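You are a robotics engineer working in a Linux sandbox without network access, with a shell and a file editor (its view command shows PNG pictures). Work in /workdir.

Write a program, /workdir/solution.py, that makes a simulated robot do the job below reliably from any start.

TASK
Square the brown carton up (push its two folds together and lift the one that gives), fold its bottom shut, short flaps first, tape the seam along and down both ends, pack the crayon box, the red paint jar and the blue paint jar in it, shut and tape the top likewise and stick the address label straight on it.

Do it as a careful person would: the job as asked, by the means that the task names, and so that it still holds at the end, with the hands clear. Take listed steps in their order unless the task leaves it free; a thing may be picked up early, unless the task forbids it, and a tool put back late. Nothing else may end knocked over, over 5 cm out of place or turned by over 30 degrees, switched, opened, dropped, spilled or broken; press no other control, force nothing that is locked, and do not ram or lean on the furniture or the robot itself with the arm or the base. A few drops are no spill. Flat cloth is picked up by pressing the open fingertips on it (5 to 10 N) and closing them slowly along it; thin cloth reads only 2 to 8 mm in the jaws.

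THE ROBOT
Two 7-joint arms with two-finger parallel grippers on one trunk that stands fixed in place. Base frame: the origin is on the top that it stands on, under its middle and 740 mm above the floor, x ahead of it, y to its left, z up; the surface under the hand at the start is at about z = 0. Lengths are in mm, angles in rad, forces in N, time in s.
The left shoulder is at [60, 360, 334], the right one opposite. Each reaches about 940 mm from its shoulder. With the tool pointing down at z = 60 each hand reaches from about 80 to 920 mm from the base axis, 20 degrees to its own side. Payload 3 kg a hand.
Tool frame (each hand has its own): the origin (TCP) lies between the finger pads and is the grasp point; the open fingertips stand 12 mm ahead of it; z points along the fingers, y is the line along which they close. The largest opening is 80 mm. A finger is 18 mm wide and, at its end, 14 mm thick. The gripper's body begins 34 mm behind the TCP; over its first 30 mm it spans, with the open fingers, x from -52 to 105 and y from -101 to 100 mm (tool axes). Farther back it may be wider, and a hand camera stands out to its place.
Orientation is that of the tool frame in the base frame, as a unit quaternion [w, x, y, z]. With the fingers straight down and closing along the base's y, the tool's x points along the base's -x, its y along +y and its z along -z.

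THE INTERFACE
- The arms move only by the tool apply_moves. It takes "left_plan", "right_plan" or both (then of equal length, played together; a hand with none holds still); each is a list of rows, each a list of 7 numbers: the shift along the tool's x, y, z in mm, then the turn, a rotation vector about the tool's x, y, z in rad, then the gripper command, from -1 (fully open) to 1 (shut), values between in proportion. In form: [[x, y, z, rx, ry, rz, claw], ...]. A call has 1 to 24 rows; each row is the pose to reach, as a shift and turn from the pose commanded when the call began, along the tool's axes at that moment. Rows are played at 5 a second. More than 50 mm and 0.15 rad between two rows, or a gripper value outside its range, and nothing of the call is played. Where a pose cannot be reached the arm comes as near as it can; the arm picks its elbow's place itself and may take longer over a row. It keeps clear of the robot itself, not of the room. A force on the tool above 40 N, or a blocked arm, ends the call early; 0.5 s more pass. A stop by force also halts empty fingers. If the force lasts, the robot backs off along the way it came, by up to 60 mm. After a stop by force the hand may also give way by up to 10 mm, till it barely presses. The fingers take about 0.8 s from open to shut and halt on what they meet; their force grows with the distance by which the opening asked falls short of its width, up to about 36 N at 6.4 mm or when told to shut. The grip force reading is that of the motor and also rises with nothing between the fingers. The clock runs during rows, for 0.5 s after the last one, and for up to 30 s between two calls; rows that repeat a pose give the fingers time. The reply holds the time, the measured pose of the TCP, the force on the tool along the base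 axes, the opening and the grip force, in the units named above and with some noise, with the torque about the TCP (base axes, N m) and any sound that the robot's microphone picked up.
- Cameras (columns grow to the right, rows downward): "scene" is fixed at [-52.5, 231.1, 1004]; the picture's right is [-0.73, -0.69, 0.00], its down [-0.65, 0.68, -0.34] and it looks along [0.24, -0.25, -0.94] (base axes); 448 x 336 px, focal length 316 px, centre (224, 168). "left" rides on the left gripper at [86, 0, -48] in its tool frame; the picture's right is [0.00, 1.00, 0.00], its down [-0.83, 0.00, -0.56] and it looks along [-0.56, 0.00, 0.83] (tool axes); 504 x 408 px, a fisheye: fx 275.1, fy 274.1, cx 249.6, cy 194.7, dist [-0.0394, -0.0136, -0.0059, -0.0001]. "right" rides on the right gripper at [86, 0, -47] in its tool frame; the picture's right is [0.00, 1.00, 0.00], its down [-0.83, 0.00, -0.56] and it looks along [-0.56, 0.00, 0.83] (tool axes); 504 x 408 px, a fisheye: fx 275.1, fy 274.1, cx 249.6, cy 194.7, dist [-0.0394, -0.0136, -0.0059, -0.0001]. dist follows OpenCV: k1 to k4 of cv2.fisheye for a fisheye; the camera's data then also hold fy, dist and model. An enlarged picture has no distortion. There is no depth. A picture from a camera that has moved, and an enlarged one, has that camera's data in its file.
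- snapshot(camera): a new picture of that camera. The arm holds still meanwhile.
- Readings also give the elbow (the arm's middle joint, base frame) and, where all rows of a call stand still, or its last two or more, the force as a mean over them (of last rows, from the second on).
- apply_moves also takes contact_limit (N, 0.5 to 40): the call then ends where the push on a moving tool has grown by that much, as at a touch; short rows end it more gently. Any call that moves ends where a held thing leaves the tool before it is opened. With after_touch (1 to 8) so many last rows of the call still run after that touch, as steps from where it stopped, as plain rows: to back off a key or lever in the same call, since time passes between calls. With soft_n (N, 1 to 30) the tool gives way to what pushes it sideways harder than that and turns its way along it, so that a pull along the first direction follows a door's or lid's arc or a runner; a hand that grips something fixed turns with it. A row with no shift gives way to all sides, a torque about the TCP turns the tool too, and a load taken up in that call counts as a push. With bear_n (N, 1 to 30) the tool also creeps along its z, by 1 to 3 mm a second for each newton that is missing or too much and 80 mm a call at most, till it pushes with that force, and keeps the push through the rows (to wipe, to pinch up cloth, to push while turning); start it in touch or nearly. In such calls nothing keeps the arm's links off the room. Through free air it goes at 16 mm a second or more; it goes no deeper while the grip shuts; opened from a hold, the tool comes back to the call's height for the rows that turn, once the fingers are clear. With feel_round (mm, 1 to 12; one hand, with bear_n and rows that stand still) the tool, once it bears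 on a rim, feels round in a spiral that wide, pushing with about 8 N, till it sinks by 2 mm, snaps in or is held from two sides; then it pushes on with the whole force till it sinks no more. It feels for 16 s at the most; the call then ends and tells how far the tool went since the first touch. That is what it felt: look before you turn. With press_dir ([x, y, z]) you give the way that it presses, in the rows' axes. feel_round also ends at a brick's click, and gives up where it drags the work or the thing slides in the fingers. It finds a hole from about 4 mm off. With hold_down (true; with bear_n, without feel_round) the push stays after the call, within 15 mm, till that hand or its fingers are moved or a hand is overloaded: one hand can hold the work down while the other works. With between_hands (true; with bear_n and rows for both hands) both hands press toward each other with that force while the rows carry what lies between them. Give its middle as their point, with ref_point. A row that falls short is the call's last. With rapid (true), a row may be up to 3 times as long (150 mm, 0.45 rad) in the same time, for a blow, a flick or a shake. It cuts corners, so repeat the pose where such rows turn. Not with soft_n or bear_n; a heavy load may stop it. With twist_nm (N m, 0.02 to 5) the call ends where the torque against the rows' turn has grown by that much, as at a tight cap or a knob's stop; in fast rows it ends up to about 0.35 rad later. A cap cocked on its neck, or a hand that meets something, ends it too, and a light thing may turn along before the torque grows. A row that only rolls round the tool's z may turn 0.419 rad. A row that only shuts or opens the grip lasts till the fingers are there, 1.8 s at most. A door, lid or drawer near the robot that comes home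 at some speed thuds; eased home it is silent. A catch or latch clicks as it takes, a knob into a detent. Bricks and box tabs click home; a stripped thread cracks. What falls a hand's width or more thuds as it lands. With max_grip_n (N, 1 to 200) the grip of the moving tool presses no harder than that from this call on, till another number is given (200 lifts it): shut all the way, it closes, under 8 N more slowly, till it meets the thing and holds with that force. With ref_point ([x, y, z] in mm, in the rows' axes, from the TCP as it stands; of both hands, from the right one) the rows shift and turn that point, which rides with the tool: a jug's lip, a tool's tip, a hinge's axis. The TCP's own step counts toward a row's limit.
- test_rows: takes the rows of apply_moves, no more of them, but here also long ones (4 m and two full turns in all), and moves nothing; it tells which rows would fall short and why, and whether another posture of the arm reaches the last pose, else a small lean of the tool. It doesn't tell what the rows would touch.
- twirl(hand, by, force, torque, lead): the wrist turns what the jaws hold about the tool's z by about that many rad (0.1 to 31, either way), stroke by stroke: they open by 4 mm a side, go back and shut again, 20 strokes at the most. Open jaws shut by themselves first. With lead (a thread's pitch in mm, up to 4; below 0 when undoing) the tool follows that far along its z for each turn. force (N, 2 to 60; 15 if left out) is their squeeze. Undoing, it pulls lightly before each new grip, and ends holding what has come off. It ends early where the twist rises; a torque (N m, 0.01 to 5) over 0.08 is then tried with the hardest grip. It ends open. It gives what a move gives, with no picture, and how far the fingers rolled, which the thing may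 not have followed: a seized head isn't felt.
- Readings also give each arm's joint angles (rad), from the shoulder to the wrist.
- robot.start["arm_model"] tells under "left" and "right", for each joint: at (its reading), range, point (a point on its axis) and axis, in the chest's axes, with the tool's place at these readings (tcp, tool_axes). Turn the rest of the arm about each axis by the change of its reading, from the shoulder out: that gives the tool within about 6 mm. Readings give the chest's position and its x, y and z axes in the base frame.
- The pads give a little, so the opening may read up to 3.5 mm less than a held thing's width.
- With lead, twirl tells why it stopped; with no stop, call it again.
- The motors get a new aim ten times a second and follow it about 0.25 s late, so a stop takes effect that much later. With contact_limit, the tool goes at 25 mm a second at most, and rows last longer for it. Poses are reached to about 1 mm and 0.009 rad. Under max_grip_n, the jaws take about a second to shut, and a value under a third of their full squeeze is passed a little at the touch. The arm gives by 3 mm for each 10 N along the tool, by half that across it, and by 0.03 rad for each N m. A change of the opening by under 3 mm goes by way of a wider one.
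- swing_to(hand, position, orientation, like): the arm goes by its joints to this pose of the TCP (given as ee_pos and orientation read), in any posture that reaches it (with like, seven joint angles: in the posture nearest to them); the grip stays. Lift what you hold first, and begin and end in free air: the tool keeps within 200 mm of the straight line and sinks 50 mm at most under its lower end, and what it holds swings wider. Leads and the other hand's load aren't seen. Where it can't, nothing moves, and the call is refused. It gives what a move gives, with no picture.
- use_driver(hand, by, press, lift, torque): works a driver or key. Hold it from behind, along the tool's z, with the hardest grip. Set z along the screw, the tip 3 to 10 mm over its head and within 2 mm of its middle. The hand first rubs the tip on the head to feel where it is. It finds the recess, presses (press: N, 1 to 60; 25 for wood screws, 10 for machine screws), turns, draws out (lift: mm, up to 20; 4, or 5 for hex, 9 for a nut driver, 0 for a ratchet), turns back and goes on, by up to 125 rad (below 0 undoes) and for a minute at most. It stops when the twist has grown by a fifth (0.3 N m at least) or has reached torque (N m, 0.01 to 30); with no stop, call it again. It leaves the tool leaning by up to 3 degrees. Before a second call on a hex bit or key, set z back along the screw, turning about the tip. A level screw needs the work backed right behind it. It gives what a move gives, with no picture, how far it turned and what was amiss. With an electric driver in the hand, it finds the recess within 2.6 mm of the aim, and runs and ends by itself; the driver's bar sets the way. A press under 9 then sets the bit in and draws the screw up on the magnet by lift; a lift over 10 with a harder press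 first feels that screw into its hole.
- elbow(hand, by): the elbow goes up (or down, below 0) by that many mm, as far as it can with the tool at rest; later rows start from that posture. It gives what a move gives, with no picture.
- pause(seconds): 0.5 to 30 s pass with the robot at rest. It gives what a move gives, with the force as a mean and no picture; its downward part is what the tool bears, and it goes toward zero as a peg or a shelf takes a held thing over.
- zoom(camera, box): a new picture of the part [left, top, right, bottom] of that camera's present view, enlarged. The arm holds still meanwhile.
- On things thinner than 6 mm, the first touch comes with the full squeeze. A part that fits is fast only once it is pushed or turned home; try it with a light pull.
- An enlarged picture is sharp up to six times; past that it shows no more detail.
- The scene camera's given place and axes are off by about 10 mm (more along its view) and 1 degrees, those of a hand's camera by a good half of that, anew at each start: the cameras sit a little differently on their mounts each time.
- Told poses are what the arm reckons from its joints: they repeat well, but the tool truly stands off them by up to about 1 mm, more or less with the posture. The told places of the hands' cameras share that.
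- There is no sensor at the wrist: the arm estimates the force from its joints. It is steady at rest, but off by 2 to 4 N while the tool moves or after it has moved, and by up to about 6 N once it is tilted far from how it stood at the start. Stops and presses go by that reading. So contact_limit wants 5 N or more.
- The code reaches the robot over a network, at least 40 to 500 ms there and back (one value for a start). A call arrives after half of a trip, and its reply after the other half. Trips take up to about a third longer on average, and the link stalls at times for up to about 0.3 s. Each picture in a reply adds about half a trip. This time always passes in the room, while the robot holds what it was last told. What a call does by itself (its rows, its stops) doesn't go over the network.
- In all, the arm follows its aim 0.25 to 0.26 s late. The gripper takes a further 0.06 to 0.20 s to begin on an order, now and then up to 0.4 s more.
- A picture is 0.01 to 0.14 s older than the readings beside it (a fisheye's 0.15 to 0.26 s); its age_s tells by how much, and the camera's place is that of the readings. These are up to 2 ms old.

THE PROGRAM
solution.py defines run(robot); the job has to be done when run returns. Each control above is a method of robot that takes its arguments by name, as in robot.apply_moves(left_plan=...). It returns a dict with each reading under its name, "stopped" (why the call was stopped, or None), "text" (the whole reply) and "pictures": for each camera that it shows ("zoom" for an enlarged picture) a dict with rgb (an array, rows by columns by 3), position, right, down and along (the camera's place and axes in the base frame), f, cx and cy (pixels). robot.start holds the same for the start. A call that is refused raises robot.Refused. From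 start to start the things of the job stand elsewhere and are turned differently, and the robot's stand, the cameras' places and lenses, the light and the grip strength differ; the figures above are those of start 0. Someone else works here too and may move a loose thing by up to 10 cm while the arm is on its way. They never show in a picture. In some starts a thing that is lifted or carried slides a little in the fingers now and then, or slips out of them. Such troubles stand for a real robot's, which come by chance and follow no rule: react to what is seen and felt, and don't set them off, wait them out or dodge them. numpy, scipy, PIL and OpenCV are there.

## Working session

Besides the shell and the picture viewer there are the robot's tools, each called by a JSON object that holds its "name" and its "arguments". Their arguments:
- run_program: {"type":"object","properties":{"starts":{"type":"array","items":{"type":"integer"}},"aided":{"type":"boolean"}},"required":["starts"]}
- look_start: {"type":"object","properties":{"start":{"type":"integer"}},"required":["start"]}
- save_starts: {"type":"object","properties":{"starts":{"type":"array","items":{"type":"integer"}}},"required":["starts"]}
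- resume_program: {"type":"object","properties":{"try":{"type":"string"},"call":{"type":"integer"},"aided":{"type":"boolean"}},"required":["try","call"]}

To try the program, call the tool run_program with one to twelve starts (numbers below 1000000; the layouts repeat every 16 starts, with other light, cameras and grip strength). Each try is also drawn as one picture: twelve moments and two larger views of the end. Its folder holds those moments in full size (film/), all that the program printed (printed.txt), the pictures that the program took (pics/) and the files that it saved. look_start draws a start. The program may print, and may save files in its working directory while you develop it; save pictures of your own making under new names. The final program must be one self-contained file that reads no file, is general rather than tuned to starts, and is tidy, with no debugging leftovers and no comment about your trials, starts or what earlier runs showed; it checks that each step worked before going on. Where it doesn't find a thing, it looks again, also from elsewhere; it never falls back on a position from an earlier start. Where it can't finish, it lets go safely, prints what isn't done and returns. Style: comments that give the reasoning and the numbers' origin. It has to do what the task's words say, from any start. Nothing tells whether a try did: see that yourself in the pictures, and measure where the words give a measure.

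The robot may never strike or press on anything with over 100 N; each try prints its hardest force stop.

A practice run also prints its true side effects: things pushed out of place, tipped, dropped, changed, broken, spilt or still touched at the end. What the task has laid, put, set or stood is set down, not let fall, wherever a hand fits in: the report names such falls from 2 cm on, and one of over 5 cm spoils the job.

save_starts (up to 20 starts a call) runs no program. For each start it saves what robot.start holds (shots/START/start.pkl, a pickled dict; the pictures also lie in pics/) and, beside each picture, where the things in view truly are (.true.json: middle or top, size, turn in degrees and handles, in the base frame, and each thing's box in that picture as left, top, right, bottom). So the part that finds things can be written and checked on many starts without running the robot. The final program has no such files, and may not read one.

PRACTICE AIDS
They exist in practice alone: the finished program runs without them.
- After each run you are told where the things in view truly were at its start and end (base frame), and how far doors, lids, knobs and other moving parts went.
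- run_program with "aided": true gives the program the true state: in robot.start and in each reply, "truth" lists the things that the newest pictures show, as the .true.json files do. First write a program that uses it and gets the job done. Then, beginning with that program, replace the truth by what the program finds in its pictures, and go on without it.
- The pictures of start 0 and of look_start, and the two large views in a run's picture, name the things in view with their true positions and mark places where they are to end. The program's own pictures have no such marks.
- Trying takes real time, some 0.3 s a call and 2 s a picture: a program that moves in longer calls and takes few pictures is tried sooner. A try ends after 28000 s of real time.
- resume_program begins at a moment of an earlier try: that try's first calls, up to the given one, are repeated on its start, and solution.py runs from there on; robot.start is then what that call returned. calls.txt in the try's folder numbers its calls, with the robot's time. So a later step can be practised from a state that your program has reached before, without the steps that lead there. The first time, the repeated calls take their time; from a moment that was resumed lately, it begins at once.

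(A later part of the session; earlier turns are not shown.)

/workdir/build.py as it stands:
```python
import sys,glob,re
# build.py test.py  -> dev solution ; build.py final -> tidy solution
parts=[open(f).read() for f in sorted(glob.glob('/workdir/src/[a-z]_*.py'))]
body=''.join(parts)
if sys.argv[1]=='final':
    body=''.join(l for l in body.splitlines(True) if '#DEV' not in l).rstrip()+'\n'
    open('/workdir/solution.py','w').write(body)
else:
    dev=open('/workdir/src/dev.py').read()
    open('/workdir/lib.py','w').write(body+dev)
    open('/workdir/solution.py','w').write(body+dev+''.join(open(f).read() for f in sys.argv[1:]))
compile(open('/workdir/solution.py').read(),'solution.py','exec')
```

{"name": "run_program", "arguments": {"starts": [212,217,220,221,222,223,224,225,226,227,228,229]}}

```text
start 212: the program ran to its end; ended at 1098 s after 529 calls; force stops 0; side effects: none; picture: runs/081_start212/film.png
truly, at the start (base frame, mm): crayon box middle [325.0, 256.0, 17.0], turned 179.0 degrees; brown carton inside top [68.0, -165.0, 74.0], turned -90.0 degrees; paint jar middle [364.0, 166.0, 26.0], turned 176.0 degrees; paint jar middle [274.0, 172.0, 26.0], turned 176.0 degrees; address label middle [22.0, 165.0, 75.0], turned -90.0 degrees; carton leaflet middle [510.0, -165.0, 133.0], turned -90.0 degrees; goods board middle [322.0, 214.0, 3.0], turned 176.0 degrees; purple painting shirt middle [370.0, 541.0, 6.0], its own corners (two of the hem, then the upper outer ends) [[203.0, 310.0, 8.0], [536.0, 310.0, 3.0], [622.0, 655.0, 3.0], [118.0, 655.0, 8.0]], the middle of its top edge [370.0, 744.0, 6.0], 100% lying open; orange painting shirt middle [330.0, 541.0, 2.0], its own corners (two of the hem, then the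 upper outer ends) [[163.0, 310.0, 2.0], [497.0, 310.0, 2.0], [582.0, 656.0, 2.0], [78.0, 656.0, 3.0]], the middle of its top edge [330.0, 744.0, 2.0], 100% lying open
truly, at the end (base frame, mm): brown carton middle [369.0, -118.0, 50.0], turned -80.0 degrees; brown carton inside top [299.0, -130.0, 8.0], turned -80.0 degrees; address label middle [260.0, -136.0, 100.0], turned -170.0 degrees; purple painting shirt middle [370.0, 541.0, 6.0], its own corners (two of the hem, then the upper outer ends) [[203.0, 310.0, 8.0], [536.0, 310.0, 3.0], [622.0, 655.0, 3.0], [118.0, 655.0, 8.0]], the middle of its top edge [370.0, 744.0, 6.0], 100% lying open; orange painting shirt middle [330.0, 541.0, 2.0], its own corners (two of the hem, then the upper outer ends) [[163.0, 310.0, 2.0], [497.0, 310.0, 2.0], [582.0, 656.0, 2.0], [78.0, 656.0, 3.0]], the middle of its top edge [330.0, 744.0, 2.0], 100% lying open; red tape gun middle [175.0, -534.0, 29.0], turned 10.0 degrees; brown carton right top flap middle [310.0, -195.0, 92.0], turned to 94.1 degrees (shut 90.0, open 0.0); brown carton right wall middle [316.0, -230.0, 50.0], turned to 90.1 degrees (shut 90.0, open 0.0)
truly, parts that move: brown carton back top flap turns from 90 (shut) to 0 (open) degrees: 0 at the start, -100.6 to 90.6 on the way, 90.4 at the end; brown carton left top flap turns from 90 (shut) to 0 (open) degrees: 0 at the start, -146.7 to 155 on the way, 94 at the end; brown carton back wall turns from 90 (shut) to 0 (open) degrees: 178 at the start, 45 to 178 on the way, 89.9 at the end; brown carton left wall turns from 90 (shut) to 0 (open) degrees: 2 at the start, 2 to 135 on the way, 90.1 at the end; brown carton back bottom flap turns from 90 (shut) to 0 (open) degrees: 0 at the start,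 0 to 90.4 on the way, 89.9 at the end; brown carton front bottom flap turns from 90 (shut) to 0 (open) degrees: 0 at the start, 0 to 90.3 on the way, 89.9 at the end; brown carton left bottom flap turns from 90 (shut) to 0 (open) degrees: 0 at the start, 0 to 149.7 on the way, 89.7 at the end; brown carton front top flap turns from 90 (shut) to 0 (open) degrees: 0 at the start, -99.9 to 90.6 on the way, 90.5 at the end
The carton is packed, taped and labelled.

start 217: the program ran to its end; ended at 1114 s after 533 calls; force stops 0; side effects: none; picture: runs/081_start217/film.png
truly, at the start (base frame, mm): crayon box middle [299.0, 187.0, 17.0], turned 170.0 degrees; brown carton inside top [31.0, -180.0, 74.0], turned -87.0 degrees; paint jar middle [324.0, 92.0, 26.0], turned 167.0 degrees; paint jar middle [236.0, 112.0, 26.0], turned 167.0 degrees; address label middle [22.0, 148.0, 75.0], turned -81.0 degrees; carton leaflet middle [512.0, -188.0, 133.0], turned -96.0 degrees; goods board middle [290.0, 146.0, 3.0], turned 167.0 degrees; brown carton back top flap middle [163.0, -315.0, 11.0], turned to 0.0 degrees (shut 90.0, open 0.0)
truly, at the end (base frame, mm): brown carton middle [380.0, -118.0, 50.0], turned -79.0 degrees; brown carton inside top [310.0, -131.0, 8.0], turned -79.0 degrees; address label middle [275.0, -136.0, 100.0], turned -169.0 degrees; purple painting shirt middle [370.0, 541.0, 6.0], its own corners (two of the hem, then the upper outer ends) [[203.0, 310.0, 8.0], [536.0, 310.0, 3.0], [622.0, 655.0, 3.0], [118.0, 655.0, 8.0]], the middle of its top edge [370.0, 744.0, 6.0], 100% lying open; orange painting shirt middle [330.0, 541.0, 2.0], its own corners (two of the hem, then the upper outer ends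) [[163.0, 310.0, 2.0], [497.0, 310.0, 2.0], [582.0, 656.0, 2.0], [78.0, 656.0, 3.0]], the middle of its top edge [330.0, 744.0, 2.0], 100% lying open; red tape gun middle [178.0, -528.0, 29.0], turned 15.0 degrees; brown carton right top flap middle [322.0, -196.0, 92.0], turned to 94.1 degrees (shut 90.0, open 0.0); brown carton right wall middle [328.0, -231.0, 50.0], turned to 90.5 degrees (shut 90.0, open 0.0); carton leaflet middle [511.0, -186.0, 133.0], turned -96.0 degrees
truly, parts that move: brown carton back top flap turns from 90 (shut) to 0 (open) degrees: 0 at the start, -99.7 to 90.6 on the way, 90.3 at the end; brown carton front top flap turns from 90 (shut) to 0 (open) degrees: 0 at the start, -100.1 to 90.6 on the way, 90.5 at the end; brown carton left top flap turns from 90 (shut) to 0 (open) degrees: 0 at the start, -147.6 to 153.9 on the way, 93.3 at the end; brown carton back wall turns from 90 (shut) to 0 (open) degrees: 178 at the start, 45 to 178 on the way, 89.5 at the end; brown carton left wall turns from 90 (shut) to 0 (open) degrees: 2 at the start, 2 to 135 on the way, 90.5 at the end; brown carton back bottom flap turns from 90 (shut) to 0 (open) degrees: 0 at the start, 0 to 90.4 on the way, 89.9 at the end; brown carton right top flap turns from 90 (shut) to 0 (open) degrees: -0 at the start, -145.5 to 155.1 on the way, 94.1 at the end; brown carton left bottom flap turns from 90 (shut) to 0 (open) degrees: 0 at the start, 0 to 151.3 on the way, 89.7 at the end
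The carton is packed, taped and labelled.

start 220: the program ran to its end; ended at 1259 s after 569 calls; force stops 0; side effects: none; picture: runs/081_start220/film.png
truly, at the start (base frame, mm): crayon box middle [311.0, -17.0, 17.0], turned 4.0 degrees; brown carton inside top [68.0, -165.0, 74.0], turned -90.0 degrees; paint jar middle [264.0, 69.0, 26.0], turned 1.0 degrees; paint jar middle [354.0, 71.0, 26.0], turned 1.0 degrees; address label middle [22.0, 165.0, 75.0], turned -90.0 degrees; carton leaflet middle [510.0, -165.0, 133.0], turned -90.0 degrees; red tape gun middle [170.0, -515.0, 29.0], turned 10.0 degrees; brown carton back top flap middle [194.0, -305.0, 11.0], turned to 0.0 degrees (shut 90.0, open 0.0); goods board middle [310.0, 25.0, 3.0], turned 1.0 degrees
truly, at the end (base frame, mm): brown carton middle [370.0, -178.0, 50.0], turned -80.0 degrees; brown carton inside top [299.0, -190.0, 8.0], turned -80.0 degrees; address label middle [260.0, -194.0, 100.0], turned -170.0 degrees; brown carton right top flap middle [311.0, -256.0, 92.0], turned to 94.2 degrees (shut 90.0, open 0.0); purple painting shirt middle [370.0, 541.0, 6.0], its own corners (two of the hem, then the upper outer ends) [[203.0, 310.0, 8.0], [536.0, 310.0, 3.0], [621.0, 655.0, 3.0], [118.0, 655.0, 8.0]], the middle of its top edge [370.0, 744.0, 6.0], 100% lying open; brown carton right wall middle [317.0, -291.0, 50.0], turned to 90.0 degrees (shut 90.0, open 0.0); orange painting shirt middle [330.0, 541.0, 2.0], its own corners (two of the hem, then the upper outer ends) [[163.0, 310.0, 2.0], [497.0, 310.0, 2.0], [582.0, 656.0, 2.0], [77.0, 656.0, 3.0]], the middle of its top edge [330.0, 744.0, 2.0], 100% lying open; red tape gun middle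 [175.0, -534.0, 29.0], turned 10.0 degrees; brown carton front top flap middle [335.0, -184.0, 98.0], turned to 90.6 degrees (shut 90.0, open 0.0); brown carton back top flap middle [264.0, -197.0, 98.0], turned to 90.3 degrees (shut 90.0, open 0.0)
truly, parts that move: brown carton back top flap turns from 90 (shut) to 0 (open) degrees: 0 at the start, -99.7 to 90.7 on the way, 90.3 at the end; brown carton front top flap turns from 90 (shut) to 0 (open) degrees: 0 at the start, -101.9 to 90.7 on the way, 90.6 at the end; brown carton left top flap turns from 90 (shut) to 0 (open) degrees: 0 at the start, -147.3 to 155.4 on the way, 94.3 at the end; brown carton back wall turns from 90 (shut) to 0 (open) degrees: 178 at the start, 45 to 178 on the way, 90 at the end; brown carton left wall turns from 90 (shut) to 0 (open) degrees: 2 at the start, 2 to 135 on the way, 90 at the end; brown carton back bottom flap turns from 90 (shut) to 0 (open) degrees: 0 at the start, 0 to 90.4 on the way, 89.9 at the end; brown carton front bottom flap turns from 90 (shut) to 0 (open) degrees: 0 at the start, 0 to 90.3 on the way, 89.9 at the end; brown carton left bottom flap turns from 90 (shut) to 0 (open) degrees: 0 at the start, 0 to 149.3 on the way, 89.7 at the end
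Trying again, as the tape gun slid in the fingers.
The carton is packed, taped and labelled.

start 221: the program ran to its end; ended at 1444 s after 641 calls; force stops 0; side effects: none; picture: runs/081_start221/film.png
truly, at the start (base frame, mm): crayon box middle [308.0, 177.0, 17.0], turned -179.0 degrees; brown carton inside top [85.0, -130.0, 74.0], turned -95.0 degrees; paint jar middle [350.0, 89.0, 26.0], turned 178.0 degrees; paint jar middle [260.0, 92.0, 26.0], turned 178.0 degrees; address label middle [41.0, 169.0, 75.0], turned -84.0 degrees; carton leaflet middle [499.0, -191.0, 133.0], turned -95.0 degrees; goods board middle [306.0, 135.0, 3.0], turned 178.0 degrees; brown carton front top flap middle [211.0, -141.0, 2.0], turned to 0.0 degrees (shut 90.0, open 0.0); brown carton back top flap middle [198.0, -280.0, 11.0], turned to 0.0 degrees (shut 90.0, open 0.0); brown carton left top flap middle [209.0, -110.0, 8.0], turned to 0.0 degrees (shut 90.0, open 0.0); purple painting shirt middle [370.0, 541.0, 6.0], its own corners (two of the hem, then the upper outer ends) [[203.0, 310.0, 8.0], [536.0, 310.0, 3.0], [622.0, 655.0, 3.0], [118.0, 655.0, 8.0]], the middle of its top edge [370.0, 744.0, 6.0], 100% lying open; orange painting shirt middle [330.0, 541.0, 2.0], its own corners (two of the hem, then the upper outer ends) [[163.0, 310.0, 2.0], [497.0, 310.0, 2.0], [582.0, 656.0, 2.0], [78.0, 656.0, 3.0]], the middle of its top edge [330.0, 744.0, 2.0], 100% lying open
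truly, at the end (base frame, mm): brown carton middle [360.0, -118.0, 50.0], turned -80.0 degrees; brown carton inside top [289.0, -131.0, 8.0], turned -80.0 degrees; address label middle [251.0, -135.0, 100.0], turned -170.0 degrees; purple painting shirt middle [370.0, 541.0, 6.0], its own corners (two of the hem, then the upper outer ends) [[203.0, 310.0, 8.0], [536.0, 310.0, 3.0], [622.0, 655.0, 3.0], [118.0, 655.0, 8.0]], the middle of its top edge [370.0, 744.0, 6.0], 100% lying open; orange painting shirt middle [330.0, 541.0, 2.0], its own corners (two of the hem, then the upper outer ends) [[163.0, 310.0, 2.0], [497.0, 310.0, 2.0], [582.0, 656.0, 2.0], [78.0, 656.0, 3.0]], the middle of its top edge [330.0, 744.0, 2.0], 100% lying open; brown carton right top flap middle [300.0, -196.0, 92.0], turned to 94.1 degrees (shut 90.0, open 0.0); carton leaflet middle [496.0, -195.0, 133.0], turned -94.0 degrees; brown carton right wall middle [306.0, -231.0, 50.0], turned to 89.9 degrees (shut 90.0, open 0.0); red tape gun middle [136.0, -536.0, 29.0], turned 9.0 degrees
truly, parts that move: brown carton front top flap turns from 90 (shut) to 0 (open) degrees: 0 at the start, -99.7 to 90.7 on the way, 90.6 at the end; brown carton back top flap turns from 90 (shut) to 0 (open) degrees: 0 at the start, -99.4 to 90.7 on the way, 90.4 at the end; brown carton left top flap turns from 90 (shut) to 0 (open) degrees: 0 at the start, -147.1 to 158.5 on the way, 96.1 at the end; brown carton back wall turns from 90 (shut) to 0 (open) degrees: 178 at the start, 45 to 178 on the way, 90.1 at the end; brown carton left wall turns from 90 (shut) to 0 (open) degrees: 2 at the start, 2 to 135 on the way, 89.9 at the end; brown carton back bottom flap turns from 90 (shut) to 0 (open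) degrees: 0 at the start, 0 to 90.4 on the way, 89.9 at the end; brown carton front bottom flap turns from 90 (shut) to 0 (open) degrees: 0 at the start, 0 to 90.4 on the way, 89.9 at the end; brown carton left bottom flap turns from 90 (shut) to 0 (open) degrees: 0 at the start, 0 to 149.6 on the way, 89.7 at the end
Trying again, as the tape gun slid in the fingers.
Trying again, as the tape gun slipped out of the fingers.
Trying again, as the left hand found no way to [403. -89. 239.].
The carton is packed, taped and labelled.

start 222: the program ran to its end; ended at 1141 s after 551 calls; force stops 0; side effects: none; picture: runs/081_start222/film.png
truly, at the start (base frame, mm): crayon box middle [337.0, 247.0, 17.0], turned -176.0 degrees; brown carton inside top [68.0, -165.0, 74.0], turned -90.0 degrees; paint jar middle [384.0, 161.0, 26.0], turned -179.0 degrees; paint jar middle [294.0, 159.0, 26.0], turned -179.0 degrees; address label middle [22.0, 165.0, 75.0], turned -90.0 degrees; carton leaflet middle [510.0, -165.0, 133.0], turned -90.0 degrees; goods board middle [338.0, 205.0, 3.0], turned -179.0 degrees
truly, at the end (base frame, mm): brown carton middle [371.0, -118.0, 50.0], turned -80.0 degrees; brown carton inside top [300.0, -131.0, 8.0], turned -80.0 degrees; address label middle [263.0, -132.0, 100.0], turned -170.0 degrees; purple painting shirt middle [370.0, 541.0, 6.0], its own corners (two of the hem, then the upper outer ends) [[203.0, 310.0, 8.0], [536.0, 310.0, 3.0], [622.0, 655.0, 3.0], [118.0, 655.0, 8.0]], the middle of its top edge [370.0, 744.0, 6.0], 100% lying open; orange painting shirt middle [330.0, 541.0, 2.0], its own corners (two of the hem, then the upper outer ends) [[163.0, 310.0, 2.0], [497.0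, 310.0, 2.0], [582.0, 656.0, 2.0], [78.0, 656.0, 3.0]], the middle of its top edge [330.0, 744.0, 2.0], 100% lying open; red tape gun middle [172.0, -537.0, 29.0], turned 9.0 degrees; brown carton right top flap middle [312.0, -196.0, 92.0], turned to 94.1 degrees (shut 90.0, open 0.0); brown carton right wall middle [317.0, -231.0, 50.0], turned to 90.0 degrees (shut 90.0, open 0.0)
truly, parts that move: brown carton back top flap turns from 90 (shut) to 0 (open) degrees: 0 at the start, -100.8 to 90.7 on the way, 90.4 at the end; brown carton front top flap turns from 90 (shut) to 0 (open) degrees: 0 at the start, -100.4 to 90.7 on the way, 90.6 at the end; brown carton left top flap turns from 90 (shut) to 0 (open) degrees: 0 at the start, -146.9 to 154.1 on the way, 93.5 at the end; brown carton back wall turns from 90 (shut) to 0 (open) degrees: 178 at the start, 45 to 178 on the way, 90 at the end; brown carton left wall turns from 90 (shut) to 0 (open) degrees: 2 at the start, 2 to 135 on the way, 90 at the end; brown carton back bottom flap turns from 90 (shut) to 0 (open) degrees: 0 at the start, 0 to 90.3 on the way, 89.9 at the end; brown carton front bottom flap turns from 90 (shut) to 0 (open) degrees: 0 at the start, 0 to 90.3 on the way, 89.9 at the end; brown carton left bottom flap turns from 90 (shut) to 0 (open) degrees: 0 at the start, 0 to 148.1 on the way, 89.7 at the end
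Trying again, as the tape gun does not sit right in the jaws.
The carton is packed, taped and labelled.

start 223: the program ran to its end; ended at 1078 s after 525 calls; force stops 0; side effects: none; picture: runs/081_start223/film.png
truly, at the start (base frame, mm): brown carton middle [111.0, -165.0, 2.0], turned -90.0 degrees; crayon box middle [265.0, 70.0, 17.0], turned 95.0 degrees; brown carton inside top [68.0, -165.0, 74.0], turned -90.0 degrees; paint jar middle [180.0, 21.0, 26.0], turned 92.0 degrees; paint jar middle [176.0, 111.0, 26.0], turned 92.0 degrees; address label middle [22.0, 165.0, 75.0], turned -90.0 degrees; carton leaflet middle [510.0, -165.0, 133.0], turned -90.0 degrees; brown carton back top flap middle [194.0, -305.0, 11.0], turned to 0.0 degrees (shut 90.0, open 0.0); brown carton front top flap middle [194.0, -165.0, 2.0], turned to 0.0 degrees (shut 90.0, open 0.0); red tape gun middle [170.0, -515.0, 29.0], turned 10.0 degrees; brown carton left top flap middle [190.0, -135.0, 8.0], turned to 0.0 degrees (shut 90.0, open 0.0)
truly, at the end (base frame, mm): brown carton middle [372.0, -148.0, 50.0], turned -79.0 degrees; brown carton inside top [302.0, -161.0, 8.0], turned -79.0 degrees; address label middle [263.0, -163.0, 100.0], turned -168.0 degrees; purple painting shirt middle [370.0, 541.0, 6.0], its own corners (two of the hem, then the upper outer ends) [[203.0, 310.0, 8.0], [536.0, 310.0, 3.0], [622.0, 655.0, 3.0], [118.0, 655.0, 8.0]], the middle of its top edge [370.0, 744.0, 6.0], 100% lying open; orange painting shirt middle [330.0, 541.0, 2.0], its own corners (two of the hem, then the upper outer ends) [[163.0, 310.0, 2.0], [497.0, 310.0, 2.0], [582.0, 656.0, 2.0], [78.0, 656.0, 3.0]], the middle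 of its top edge [330.0, 744.0, 2.0], 100% lying open; brown carton right top flap middle [315.0, -225.0, 92.0], turned to 92.8 degrees (shut 90.0, open 0.0); brown carton right wall middle [321.0, -260.0, 50.0], turned to 91.0 degrees (shut 90.0, open 0.0); red tape gun middle [172.0, -535.0, 29.0], turned 10.0 degrees; brown carton front top flap middle [337.0, -155.0, 98.0], turned to 90.4 degrees (shut 90.0, open 0.0)
truly, parts that move: brown carton back top flap turns from 90 (shut) to 0 (open) degrees: 0 at the start, -100.3 to 90.7 on the way, 90.4 at the end; brown carton front top flap turns from 90 (shut) to 0 (open) degrees: 0 at the start, -100.1 to 90.6 on the way, 90.4 at the end; brown carton left top flap turns from 90 (shut) to 0 (open) degrees: 0 at the start, -148.4 to 158.3 on the way, 96 at the end; brown carton back wall turns from 90 (shut) to 0 (open) degrees: 178 at the start, 45 to 178 on the way, 89 at the end; brown carton left wall turns from 90 (shut) to 0 (open) degrees: 2 at the start, 2 to 135 on the way, 91 at the end; brown carton back bottom flap turns from 90 (shut) to 0 (open) degrees: 0 at the start, 0 to 90.4 on the way, 89.9 at the end; brown carton front bottom flap turns from 90 (shut) to 0 (open) degrees: 0 at the start, 0 to 90.4 on the way, 89.9 at the end; brown carton left bottom flap turns from 90 (shut) to 0 (open) degrees: 0 at the start, 0 to 150.9 on the way, 89.7 at the end
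The carton is packed, taped and labelled.

start 224: the program ran to its end; ended at 1163 s after 521 calls; force stops 0; side effects: none; picture: runs/081_start224/film.png
truly, at the start (base frame, mm): crayon box middle [363.0, 158.0, 17.0], turned -40.0 degrees; brown carton inside top [73.0, -164.0, 74.0], turned -107.0 degrees; paint jar middle [389.0, 252.0, 26.0], turned -43.0 degrees; paint jar middle [455.0, 191.0, 26.0], turned -43.0 degrees; address label middle [39.0, 128.0, 75.0], turned -76.0 degrees; carton leaflet middle [514.0, -173.0, 133.0], turned -93.0 degrees; goods board middle [392.0, 188.0, 3.0], turned -43.0 degrees; brown carton left top flap middle [198.0, -171.0, 8.0], turned to 0.0 degrees (shut 90.0, open 0.0); brown carton front top flap middle [193.0, -201.0, 2.0], turned to 0.0 degrees (shut 90.0, open 0.0); brown carton back top flap middle [152.0, -335.0, 11.0], turned to 0.0 degrees (shut 90.0, open 0.0)
truly, at the end (base frame, mm): brown carton middle [380.0, -118.0, 50.0], turned -80.0 degrees; brown carton inside top [310.0, -131.0, 8.0], turned -80.0 degrees; address label middle [275.0, -128.0, 100.0], turned -170.0 degrees; purple painting shirt middle [370.0, 541.0, 6.0], its own corners (two of the hem, then the upper outer ends) [[203.0, 310.0, 8.0], [536.0, 310.0, 3.0], [621.0, 655.0, 3.0], [118.0, 655.0, 8.0]], the middle of its top edge [370.0, 744.0, 6.0], 100% lying open; orange painting shirt middle [330.0, 541.0, 2.0], its own corners (two of the hem, then the upper outer ends) [[163.0, 310.0, 2.0], [497.0, 310.0, 2.0], [582.0, 656.0, 2.0], [77.0, 656.0, 3.0]], the middle of its top edge [330.0, 744.0, 2.0], 100% lying open; brown carton right top flap middle [322.0, -196.0, 92.0], turned to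 94.0 degrees (shut 90.0, open 0.0); red tape gun middle [167.0, -537.0, 29.0], turned 11.0 degrees; brown carton right wall middle [328.0, -231.0, 50.0], turned to 90.3 degrees (shut 90.0, open 0.0)
truly, parts that move: brown carton left top flap turns from 90 (shut) to 0 (open) degrees: 0 at the start, -146 to 152.8 on the way, 92.7 at the end; brown carton front top flap turns from 90 (shut) to 0 (open) degrees: 0 at the start, -100.7 to 90.6 on the way, 90.5 at the end; brown carton back top flap turns from 90 (shut) to 0 (open) degrees: 0 at the start, -98.8 to 90.6 on the way, 90.3 at the end; brown carton left wall turns from 90 (shut) to 0 (open) degrees: 2 at the start, 2 to 135 on the way, 90.3 at the end; brown carton back wall turns from 90 (shut) to 0 (open) degrees: 178 at the start, 45 to 178 on the way, 89.7 at the end; brown carton left bottom flap turns from 90 (shut) to 0 (open) degrees: 0 at the start, 0 to 149.3 on the way, 89.7 at the end; brown carton front bottom flap turns from 90 (shut) to 0 (open) degrees: 0 at the start, 0 to 90.4 on the way, 90 at the end; brown carton back bottom flap turns from 90 (shut) to 0 (open) degrees: 0 at the start, 0 to 90.4 on the way, 89.9 at the end
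The carton is packed, taped and labelled.

start 225: the program ran to its end; ended at 1102 s after 542 calls; force stops 0; side effects: none; picture: runs/081_start225/film.png
truly, at the start (base frame, mm): crayon box middle [285.0, 76.0, 17.0], turned 109.0 degrees; brown carton inside top [39.0, -184.0, 74.0], turned -73.0 degrees; paint jar middle [214.0, 9.0, 26.0], turned 106.0 degrees; paint jar middle [189.0, 96.0, 26.0], turned 106.0 degrees; address label middle [8.0, 148.0, 75.0], turned -77.0 degrees; carton leaflet middle [526.0, -138.0, 133.0], turned -97.0 degrees; red tape gun middle [165.0, -541.0, 29.0], turned 13.0 degrees; brown carton right top flap middle [205.0, -312.0, 4.0], turned to -0.0 degrees (shut 90.0, open 0.0); brown carton back top flap middle [200.0, -282.0, 11.0], turned to 0.0 degrees (shut 90.0, open 0.0); brown carton right wall middle [128.0, -335.0, 4.0], turned to 2.0 degrees (shut 90.0, open 0.0); brown carton back wall middle [119.0, -306.0, 11.0], turned to 178.0 degrees (shut 90.0, open 0.0); goods board middle [245.0, 65.0, 3.0], turned 106.0 degrees; brown carton back bottom flap middle [39.0, -330.0, 11.0], turned to 0.0 degrees (shut 90.0, open 0.0); brown carton front top flap middle [159.0, -148.0, 2.0], turned to 0.0 degrees (shut 90.0, open 0.0)
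truly, at the end (base frame, mm): brown carton middle [382.0, -148.0, 50.0], turned -80.0 degrees; brown carton inside top [311.0, -161.0, 8.0], turned -80.0 degrees; address label middle [277.0, -166.0, 100.0], turned -170.0 degrees; purple painting shirt middle [370.0, 541.0, 6.0], its own corners (two of the hem, then the upper outer ends) [[203.0, 310.0, 8.0], [536.0, 310.0, 3.0], [621.0, 655.0, 3.0], [118.0, 655.0, 8.0]], the middle of its top edge [370.0, 744.0, 6.0], 100% lying open; brown carton right top flap middle [323.0, -226.0, 92.0], turned to 93.2 degrees (shut 90.0, open 0.0); orange painting shirt middle [330.0, 541.0, 2.0], its own corners (two of the hem, then the upper outer ends) [[163.0, 310.0, 2.0], [497.0, 310.0, 2.0], [582.0, 656.0, 2.0], [77.0, 656.0, 3.0]], the middle of its top edge [330.0, 744.0, 2.0], 100% lying open; brown carton right wall middle [329.0, -261.0, 50.0], turned to 90.4 degrees (shut 90.0, open 0.0); red tape gun middle [167.0, -543.0, 29.0], turned 13.0 degrees; brown carton front top flap middle [346.0, -155.0, 98.0], turned to 90.5 degrees (shut 90.0, open 0.0)
truly, parts that move: brown carton right top flap turns from 90 (shut) to 0 (open) degrees: -0 at the start, -142.1 to 153.6 on the way, 93.2 at the end; brown carton back top flap turns from 90 (shut) to 0 (open) degrees: 0 at the start, -100.4 to 90.7 on the way, 90.4 at the end; brown carton right wall turns from 90 (shut) to 0 (open) degrees: 2 at the start, 2 to 90.9 on the way, 90.4 at the end; brown carton back wall turns from 90 (shut) to 0 (open) degrees: 178 at the start, 45 to 178 on the way, 89.6 at the end; brown carton back bottom flap turns from 90 (shut) to 0 (open) degrees: 0 at the start, 0 to 90.4 on the way, 89.9 at the end; brown carton front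 top flap turns from 90 (shut) to 0 (open) degrees: 0 at the start, -99.1 to 90.6 on the way, 90.5 at the end; brown carton left top flap turns from 90 (shut) to 0 (open) degrees: 0 at the start, -150 to 158.2 on the way, 96 at the end; brown carton left wall turns from 90 (shut) to 0 (open) degrees: 2 at the start, 2 to 135 on the way, 90.4 at the end
The carton is packed, taped and labelled.

start 226: the program ran to its end; ended at 1051 s after 526 calls; force stops 0; side effects: none; picture: runs/081_start226/film.png
truly, at the start (base frame, mm): brown carton middle [163.0, -136.0, 2.0], turned -106.0 degrees; crayon box middle [245.0, 188.0, 17.0], turned -111.0 degrees; brown carton inside top [123.0, -125.0, 74.0], turned -106.0 degrees; paint jar middle [343.0, 194.0, 26.0], turned -114.0 degrees; paint jar middle [306.0, 112.0, 26.0], turned -114.0 degrees; address label middle [6.0, 157.0, 75.0], turned -106.0 degrees; carton leaflet middle [516.0, -170.0, 133.0], turned -86.0 degrees; goods board middle [283.0, 171.0, 3.0], turned -114.0 degrees; purple painting shirt middle [370.0, 541.0, 6.0], its own corners (two of the hem, then the upper outer ends) [[203.0, 310.0, 8.0], [536.0, 310.0, 3.0], [621.0, 655.0, 3.0], [118.0, 655.0, 8.0]], the middle of its top edge [370.0, 744.0, 6.0], 100% lying open; brown carton left top flap middle [248.0, -129.0, 8.0], turned to 0.0 degrees (shut 90.0, open 0.0); brown carton front top flap middle [244.0, -159.0, 2.0], turned to 0.0 degrees (shut 90.0, open 0.0); orange painting shirt middle [330.0, 541.0, 2.0], its own corners (two of the hem, then the upper outer ends) [[163.0, 310.0, 2.0], [497.0, 310.0, 2.0], [582.0, 656.0, 2.0], [77.0, 656.0, 3.0]], the middle of its top edge [330.0, 744.0, 2.0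], 100% lying open
truly, at the end (base frame, mm): brown carton middle [370.0, -118.0, 50.0], turned -79.0 degrees; brown carton inside top [300.0, -132.0, 8.0], turned -79.0 degrees; address label middle [265.0, -134.0, 100.0], turned -169.0 degrees; purple painting shirt middle [370.0, 541.0, 6.0], its own corners (two of the hem, then the upper outer ends) [[203.0, 310.0, 8.0], [536.0, 310.0, 3.0], [621.0, 655.0, 3.0], [118.0, 655.0, 8.0]], the middle of its top edge [370.0, 744.0, 6.0], 100% lying open; orange painting shirt middle [330.0, 541.0, 2.0], its own corners (two of the hem, then the upper outer ends) [[163.0, 310.0, 2.0], [497.0, 310.0, 2.0], [582.0, 656.0, 2.0], [77.0, 656.0, 3.0]], the middle of its top edge [330.0, 744.0, 2.0], 100% lying open; brown carton right top flap middle [312.0, -196.0, 92.0], turned to 94.1 degrees (shut 90.0, open 0.0); red tape gun middle [165.0, -539.0, 29.0], turned 12.0 degrees; brown carton right wall middle [318.0, -231.0, 50.0], turned to 90.8 degrees (shut 90.0, open 0.0)
truly, parts that move: brown carton left top flap turns from 90 (shut) to 0 (open) degrees: 0 at the start, -147.5 to 156.8 on the way, 95 at the end; brown carton front top flap turns from 90 (shut) to 0 (open) degrees: 0 at the start, -100.3 to 90.6 on the way, 90.5 at the end; brown carton back top flap turns from 90 (shut) to 0 (open) degrees: 0 at the start, -100.9 to 90.6 on the way, 90.4 at the end; brown carton left wall turns from 90 (shut) to 0 (open) degrees: 2 at the start, 2 to 135 on the way, 90.8 at the end; brown carton back wall turns from 90 (shut) to 0 (open) degrees: 178 at the start, 45 to 178 on the way, 89.2 at the end; brown carton back bottom flap turns from 90 (shut) to 0 (open) degrees: 0 at the start, 0 to 90.3 on the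 way, 89.9 at the end; brown carton left bottom flap turns from 90 (shut) to 0 (open) degrees: 0 at the start, 0 to 150.8 on the way, 89.7 at the end; brown carton front bottom flap turns from 90 (shut) to 0 (open) degrees: 0 at the start, 0 to 90.3 on the way, 89.9 at the end
The carton is packed, taped and labelled.

start 227: the program ran to its end; ended at 1166 s after 525 calls; force stops 0; side effects: none; picture: runs/081_start227/film.png
truly, at the start (base frame, mm): crayon box middle [386.0, 235.0, 17.0], turned 171.0 degrees; brown carton inside top [111.0, -147.0, 74.0], turned -61.0 degrees; paint jar middle [412.0, 141.0, 26.0], turned 168.0 degrees; paint jar middle [324.0, 160.0, 26.0], turned 168.0 degrees; address label middle [8.0, 129.0, 75.0], turned -68.0 degrees; carton leaflet middle [498.0, -145.0, 133.0], turned -82.0 degrees; goods board middle [377.0, 194.0, 3.0], turned 168.0 degrees; brown carton back top flap middle [289.0, -209.0, 11.0], turned to 0.0 degrees (shut 90.0, open 0.0); brown carton right top flap middle [300.0, -237.0, 4.0], turned to -0.0 degrees (shut 90.0, open 0.0); brown carton front top flap middle [221.0, -87.0, 2.0], turned to 0.0 degrees (shut 90.0, open 0.0); brown carton back wall middle [215.0, -250.0, 11.0], turned to 178.0 degrees (shut 90.0, open 0.0); brown carton left top flap middle [203.0, -62.0, 8.0], turned to 0.0 degrees (shut 90.0, open 0.0); purple painting shirt middle [370.0, 541.0, 6.0], its own corners (two of the hem, then the upper outer ends) [[203.0, 310.0, 8.0], [536.0, 310.0, 3.0], [621.0, 655.0, 3.0], [118.0, 655.0, 8.0]], the middle of its top edge [370.0, 744.0, 6.0], 100% lying open
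truly, at the end (base frame, mm): brown carton middle [352.0, -117.0, 50.0], turned -80.0 degrees; brown carton inside top [281.0, -130.0, 8.0], turned -80.0 degrees; address label middle [242.0, -132.0, 100.0], turned -170.0 degrees; purple painting shirt middle [370.0, 541.0, 6.0], its own corners (two of the hem, then the upper outer ends) [[203.0, 310.0, 8.0], [536.0, 310.0, 3.0], [621.0, 655.0, 3.0], [118.0, 655.0, 8.0]], the middle of its top edge [370.0, 744.0, 6.0], 100% lying open; orange painting shirt middle [330.0, 541.0, 2.0], its own corners (two of the hem, then the upper outer ends) [[163.0, 310.0, 2.0], [497.0, 310.0, 2.0], [582.0, 656.0, 2.0], [77.0, 656.0, 3.0]], the middle of its top edge [330.0, 744.0, 2.0], 100% lying open; brown carton right top flap middle [293.0, -195.0, 92.0], turned to 93.7 degrees (shut 90.0, open 0.0); brown carton right wall middle [299.0, -230.0, 50.0], turned to 90.2 degrees (shut 90.0, open 0.0); red tape gun middle [138.0, -551.0, 29.0], turned 15.0 degrees
truly, parts that move: brown carton back top flap turns from 90 (shut) to 0 (open) degrees: 0 at the start, -100.1 to 90.7 on the way, 90.4 at the end; brown carton right top flap turns from 90 (shut) to 0 (open) degrees: -0 at the start, -144.2 to 154.5 on the way, 93.7 at the end; brown carton front top flap turns from 90 (shut) to 0 (open) degrees: 0 at the start, -99.7 to 90.7 on the way, 90.6 at the end; brown carton back wall turns from 90 (shut) to 0 (open) degrees: 178 at the start, 45 to 178 on the way, 89.8 at the end; brown carton left top flap turns from 90 (shut) to 0 (open) degrees: 0 at the start, -147.4 to 156.9 on the way, 95.1 at the end; brown carton back bottom flap turns from 90 (shut) to 0 (open) degrees: 0 at the start, 0 to 90.4 on the way,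 89.9 at the end; brown carton left wall turns from 90 (shut) to 0 (open) degrees: 2 at the start, 2 to 135 on the way, 90.2 at the end; brown carton front bottom flap turns from 90 (shut) to 0 (open) degrees: 0 at the start, 0 to 90.3 on the way, 90 at the end
The carton is packed, taped and labelled.

start 228: the program ran to its end; ended at 1121 s after 532 calls; force stops 0; side effects: none; picture: runs/081_start228/film.png
truly, at the start (base frame, mm): crayon box middle [325.0, 256.0, 17.0], turned 179.0 degrees; brown carton inside top [68.0, -165.0, 74.0], turned -90.0 degrees; paint jar middle [364.0, 166.0, 26.0], turned 176.0 degrees; paint jar middle [274.0, 172.0, 26.0], turned 176.0 degrees; address label middle [22.0, 165.0, 75.0], turned -90.0 degrees; carton leaflet middle [510.0, -165.0, 133.0], turned -90.0 degrees; goods board middle [322.0, 214.0, 3.0], turned 176.0 degrees; purple painting shirt middle [370.0, 541.0, 6.0], its own corners (two of the hem, then the upper outer ends) [[203.0, 310.0, 8.0], [536.0, 310.0, 3.0], [622.0, 655.0, 3.0], [118.0, 655.0, 8.0]], the middle of its top edge [370.0, 744.0, 6.0], 100% lying open; orange painting shirt middle [330.0, 541.0, 2.0], its own corners (two of the hem, then the upper outer ends) [[163.0, 310.0, 2.0], [497.0, 310.0, 2.0], [582.0, 656.0, 2.0], [78.0, 656.0, 3.0]], the middle of its top edge [330.0, 744.0, 2.0], 100% lying open
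truly, at the end (base frame, mm): brown carton middle [370.0, -118.0, 50.0], turned -80.0 degrees; brown carton inside top [300.0, -131.0, 8.0], turned -80.0 degrees; address label middle [263.0, -136.0, 100.0], turned -169.0 degrees; purple painting shirt middle [370.0, 541.0, 6.0], its own corners (two of the hem, then the upper outer ends) [[203.0, 310.0, 8.0], [536.0, 310.0, 3.0], [622.0, 655.0, 3.0], [118.0, 655.0, 8.0]], the middle of its top edge [370.0, 744.0, 6.0], 100% lying open; orange painting shirt middle [330.0, 541.0, 2.0], its own corners (two of the hem, then the upper outer ends) [[163.0, 310.0, 2.0], [497.0, 310.0, 2.0], [582.0, 656.0, 2.0], [78.0, 656.0, 3.0]], the middle of its top edge [330.0, 744.0, 2.0], 100% lying open; red tape gun middle [172.0, -538.0, 29.0], turned 9.0 degrees; brown carton right top flap middle [312.0, -195.0, 92.0], turned to 94.0 degrees (shut 90.0, open 0.0); brown carton right wall middle [318.0, -230.0, 50.0], turned to 90.7 degrees (shut 90.0, open 0.0)
truly, parts that move: brown carton back top flap turns from 90 (shut) to 0 (open) degrees: 0 at the start, -99.6 to 90.6 on the way, 90.4 at the end; brown carton front top flap turns from 90 (shut) to 0 (open) degrees: 0 at the start, -99.3 to 90.6 on the way, 90.5 at the end; brown carton left top flap turns from 90 (shut) to 0 (open) degrees: 0 at the start, -147.2 to 157 on the way, 95.2 at the end; brown carton back wall turns from 90 (shut) to 0 (open) degrees: 178 at the start, 45 to 178 on the way, 89.3 at the end; brown carton left wall turns from 90 (shut) to 0 (open) degrees: 2 at the start, 2 to 135 on the way, 90.7 at the end; brown carton back bottom flap turns from 90 (shut) to 0 (open) degrees: 0 at the start, 0 to 90.4 on the way, 89.9 at the end;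 brown carton front bottom flap turns from 90 (shut) to 0 (open) degrees: 0 at the start, 0 to 90.4 on the way, 90 at the end; brown carton left bottom flap turns from 90 (shut) to 0 (open) degrees: 0 at the start, 0 to 150.9 on the way, 89.7 at the end
The carton is packed, taped and labelled.

start 229: the program ran to its end; ended at 1221 s after 539 calls; force stops 0; side effects: none; picture: runs/081_start229/film.png
truly, at the start (base frame, mm): crayon box middle [235.0, 63.0, 17.0], turned -37.0 degrees; brown carton inside top [68.0, -165.0, 74.0], turned -90.0 degrees; paint jar middle [257.0, 158.0, 26.0], turned -40.0 degrees; paint jar middle [325.0, 100.0, 26.0], turned -40.0 degrees; address label middle [22.0, 165.0, 75.0], turned -90.0 degrees; carton leaflet middle [510.0, -165.0, 133.0], turned -90.0 degrees; goods board middle [262.0, 95.0, 3.0], turned -40.0 degrees
truly, at the end (base frame, mm): brown carton middle [378.0, -148.0, 50.0], turned -79.0 degrees; brown carton inside top [307.0, -162.0, 8.0], turned -79.0 degrees; address label middle [270.0, -164.0, 100.0], turned -170.0 degrees; purple painting shirt middle [370.0, 541.0, 6.0], its own corners (two of the hem, then the upper outer ends) [[203.0, 310.0, 8.0], [536.0, 310.0, 3.0], [622.0, 655.0, 3.0], [118.0, 655.0, 8.0]], the middle of its top edge [370.0, 744.0, 6.0], 100% lying open; brown carton right top flap middle [320.0, -226.0, 92.0], turned to 94.0 degrees (shut 90.0, open 0.0); orange painting shirt middle [330.0, 541.0, 2.0], its own corners (two of the hem, then the upper outer ends) [[163.0, 310.0, 2.0], [497.0, 310.0, 2.0], [582.0, 656.0, 2.0], [78.0, 656.0, 3.0]], the middle of its top edge [330.0, 744.0, 2.0], 100% lying open; brown carton right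 wall middle [326.0, -261.0, 50.0], turned to 90.4 degrees (shut 90.0, open 0.0); red tape gun middle [173.0, -536.0, 29.0], turned 9.0 degrees; brown carton front top flap middle [342.0, -155.0, 98.0], turned to 90.5 degrees (shut 90.0, open 0.0)
truly, parts that move: brown carton back top flap turns from 90 (shut) to 0 (open) degrees: 0 at the start, -99.8 to 90.6 on the way, 90.3 at the end; brown carton front top flap turns from 90 (shut) to 0 (open) degrees: 0 at the start, -99.8 to 90.6 on the way, 90.5 at the end; brown carton left top flap turns from 90 (shut) to 0 (open) degrees: 0 at the start, -146.2 to 155.6 on the way, 94.3 at the end; brown carton back wall turns from 90 (shut) to 0 (open) degrees: 178 at the start, 45 to 178 on the way, 89.6 at the end; brown carton left wall turns from 90 (shut) to 0 (open) degrees: 2 at the start, 2 to 135 on the way, 90.4 at the end; brown carton back bottom flap turns from 90 (shut) to 0 (open) degrees: 0 at the start, 0 to 90.4 on the way, 89.9 at the end; brown carton front bottom flap turns from 90 (shut) to 0 (open) degrees: 0 at the start, 0 to 90.4 on the way, 89.9 at the end; brown carton left bottom flap turns from 90 (shut) to 0 (open) degrees: 0 at the start, 0 to 149.7 on the way, 89.7 at the end
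The carton is packed, taped and labelled.
```

```bash
cd /workdir && cp -r src src_081 && python3 build.py final && cp solution.py final_081.py; for s in 220 221 222; do python3 lg.py 081_start$s 1 | grep -v " route \|spot tape gun 240\|STATE" | grep -B4 -A3 FAILED | cut -c1-150; done
```

```text
142 s5 swing left [432.8 -110.6 317.8] q [0.66 0.06 0.23 2.11 0.11 0.73 -0.41] off 0.18 None
143 s5 spot carton 16 sup 0.85 [450.5 -164.5] 104.6 moved 1.52
145 s5 holding [0.00 -0.30 9.20]
147 s5 hub 0.02 [1.75 -4.00 -14.7]
148 s5 FAILED the tape gun slid in the fingers tape > lay_tape > check_grip
152 s5 hub 0.01 [1.25 -1.50 -13.3]
159 s5 rows right t 408.2 [212.3 -576.3 54.2] err [0.36 -0.30 21.7] 0.01 F [1.00 0.60 -1.20] w 21.8 q [0.65 -0.70 -1.89 2.74 2.27 -0.18 -0.65] row 5 (
162 s5 spot tape gun 16 sup 0.90 [248.9 -551.1] 8.90 moved 1.55
150 s5 press (-108 -34 50) [1.32 0.00 0.00] -0.01 [-7.62 1.34 -0.50] 22.4
151 s5 TEXT heard: rip, snap, rip
152 s5 hub 0.00 [-12.8 -7.00 -0.75]
153 s5 TEXT heard: snap
153 s5 FAILED the tape gun slid in the fingers tape > lay_tape > roll > check_grip
157 s5 hub 0.15 [5.75 -10.7 5.00]
158 s5 refused right [0.73 -0.83 -0.92 2.58 -1.40 0.01 0.89] it found no way there; nothing moved
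167 s5 rows right t 440.8 [212.1 -576.1 42.0] err [0.16 -0.10 9.50] 0.02 F [-0.70 -0.20 -0.10] w 22.1 q [-2.40 0.69 0.69 2.67 -2.56 -0.15 -2.53] row 6
--
496 s14 take tape gun 22.1
497 s14 hub 0.97 [-0.00 -1.50 2.50]
498 s14 rows right t 1158.7 [293.4 -601.2 121.9] err [-16.7 5.27 -9.10] 0.00 F [0.00 -4.20 0.40] w 0.00 q [-2.40 0.68 1.45 2.57 2.53 -0.32 -0.65] row 
499 s14 lost? 0.00
500 s14 FAILED the tape gun slipped out of the fingers return_gun > put_gun > take_gun > move > move_both > follow > check_hold
515 s14 spot tape gun 16 sup 0.78 [270.0 -566.3] 4.22 moved 1.88
518 s14 take tape gun 22.7
519 s14 hub 0.97 [-0.25 1.75 2.50]
--
552 s15 refused left [0.47 -0.39 1.48 2.93 -1.62 1.38 1.38] it found no way there; nothing moved
552 s15 refused left [0.15 -0.42 1.88 2.88 -1.37 1.72 0.35] it found no way there; nothing moved
552 s15 refused left [0.26 -0.10 1.69 2.93 -1.63 1.76 1.04] it found no way there; nothing moved
552 s15 refused left [0.30 -0.14 1.76 2.89 -1.18 1.57 1.15] it found no way there; nothing moved
552 s15 FAILED the left hand found no way to [403. -89. 239.] place_label > lay_label > travel
553 s15 refused left [0.38 -0.15 1.51 2.93 -1.73 1.90 0.82] it found no way there; nothing moved
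553 s15 refused left [-0.21 -0.20 2.07 2.89 -1.57 1.96 0.65] it found no way there; nothing moved
553 s15 refused left [-0.39 0.98 2.32 2.94 -1.62 2.08 1.24] it found no way there; nothing moved
117 s5 STEP 5 tape the bottom clock 307.6 cpu 62
124 s5 spot tape gun 16 sup 0.89 [168.7 -515.4] 9.27 moved 2.43
127 s5 take tape gun 23.4
128 s5 hub 0.96 [2.75 -9.00 0.50]
129 s5 FAILED the tape gun does not sit right in the jaws tape > lay_tape > take_gun
134 s5 spot tape gun 16 sup 0.94 [174.1 -536.4] 8.72 moved 2.54
137 s5 take tape gun 22.1
138 s5 hub 0.96 [-1.75 -3.75 -0.00]
```

```bash
cd /workdir && python3 lg.py 081_start221 2 546 566 | grep -v choices | cut -c1-135 | sed 's/it found no way.*//' | awk 'NR<12 || NR>26' | head -34; for d in runs/081_start*; do echo -n "$(grep -c 'refused left' $d/log.txt)/$(grep -c 'refused right' $d/log.txt) "; done
```

```text
== runs/081_start221
546 s rows left t 1266.4 [0.80 161.5 97.4] err [-0.12 -0.18 -0.12] 0.00 F [-1.60 -2.30 -0.70] w 0.30 q [0.65 0.86 1.39 2.74 -1.05 1.72 
547 s rows left t 1268.1 [9.70 162.8 122.1] err [-0.17 0.17 -0.42] 0.00 F [-1.40 -1.20 -1.50] w 0.30 q [0.53 0.84 1.52 2.77 -1.00 1.75 
548 s rows left t 1269.9 [26.9 164.8 152.9] err [0.13 0.38 0.38] 0.01 F [-2.80 -1.60 -1.80] w 0.30 q [0.35 0.87 1.70 2.82 -0.97 1.84 1.
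549 s rows left t 1272.0 [51.9 167.1 192.2] err [0.27 0.04 -0.32] 0.00 F [-2.10 -1.10 -1.30] w 0.30 q [0.14 0.95 1.90 2.86 -0.94 1.97 1
550 s spot label 16 sup -0.00 [26.1 148.1] -1.26 moved 25.0
550 s take label 0.30 -0.00
550 s route label 6 stray 88 len 1052 rad 4.33 y -97 167 x 403 z 295 cpu 146
550 s refused left [0.33 0.28 1.42 2.92 -1.81 2.10 1.62] 
550 s route label 4 stray 101 len 522 rad 3.03 y -98 167 x 403 z 259 cpu 148
550 s refused left [0.12 0.42 1.88 2.89 -1.28 1.85 1.28] 
553 s rows left t 1299.1 [115.8 105.2 244.1] err [-0.12 0.10 -0.26] 0.00 F [-2.60 -1.00 0.90] w 0.30 q [0.04 0.49 2.05 2.87 -1.17 2.01 
553 s route label 8 stray 84 len 678 rad 4.12 y -102 105 x 403 z 339 cpu 163
553 s refused left [0.38 -0.15 1.51 2.93 -1.73 1.90 0.82] 
553 s route label 4 stray 71 len 455 rad 2.68 y -93 105 x 403 z 352 cpu 165
553 s refused left [-0.21 -0.20 2.07 2.89 -1.57 1.96 0.65] 
553 s route label 4 stray 79 len 458 rad 2.50 y -105 105 x 403 z 330 cpu 166
553 s refused left [-0.39 0.98 2.32 2.94 -1.62 2.08 1.24] 
553 s route label 7 stray 82 len 460 rad 3.91 y -89 105 x 403 z 320 cpu 168
553 s refused left [0.32 0.27 1.66 2.90 -1.53 2.06 0.59] 
553 s route label 7 stray 168 len 865 rad 4.55 y -89 105 x 407 z 399 cpu 171
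553 s refused left [0.20 0.22 1.72 2.90 -1.55 2.00 0.42] 
553 s route label 3 stray 123 len 517 rad 2.40 y -130 105 x 403 z 331 cpu 172
554 s swing left [120.1 77.1 259.2] q [-0.34 0.74 2.32 2.90 -1.26 1.85 1.18] off 0.01 None
555 s swing left [150.7 54.6 331.3] q [-0.73 0.98 2.60 2.93 -1.35 1.69 1.17] off 0.02 None
556 s swing left [173.7 -70.3 292.7] q [-0.62 0.81 2.13 2.71 -1.62 1.16 0.73] off 0.01 None
557 s swing left [270.7 -130.4 253.9] q [-0.53 0.62 1.66 2.48 -1.89 0.60 0.30] off 0.01 None
558 s swing left [402.5 -88.4 238.8] q [-0.44 0.47 1.20 2.26 -2.15 0.07 -0.15] off 0.02 None
559 s rows right t 1322.7 [400.0 -480.7 399.7] err [0.00 -0.70 -0.30] 0.00 F [0.90 -0.50 -2.60] w 80.0 q [-0.37 -0.63 0.02 2.49 0.01 1.
560 s swing right [402.6 -448.6 439.7] q [0.23 -0.84 -0.39 2.51 -0.25 1.26 -0.57] off 0.02 None
561 s swing right [434.3 -394.2 399.5] q [0.83 -1.03 -0.82 2.54 -0.49 1.22 -0.80] off 0.04 None
562 s swing right [444.5 -254.0 285.0] q [1.46 -1.22 -1.26 2.56 -0.76 1.19 -0.99] off 0.05 None
563 s spot carton 16 sup 0.95 [455.7 -146.2] 103.9 moved 1.00
564 s rows left t 1331.2 [413.6 -137.6 203.3] err [0.34 -0.01 -0.33] 0.00 F [-2.30 -1.50 2.90] w 0.30 q [-0.22 0.65 1.07 2.15 -2.13 0.2
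0/4 0/0 0/0 13/5 0/4 0/1 1/1 0/4 4/0 0/0 0/3 0/1 
```

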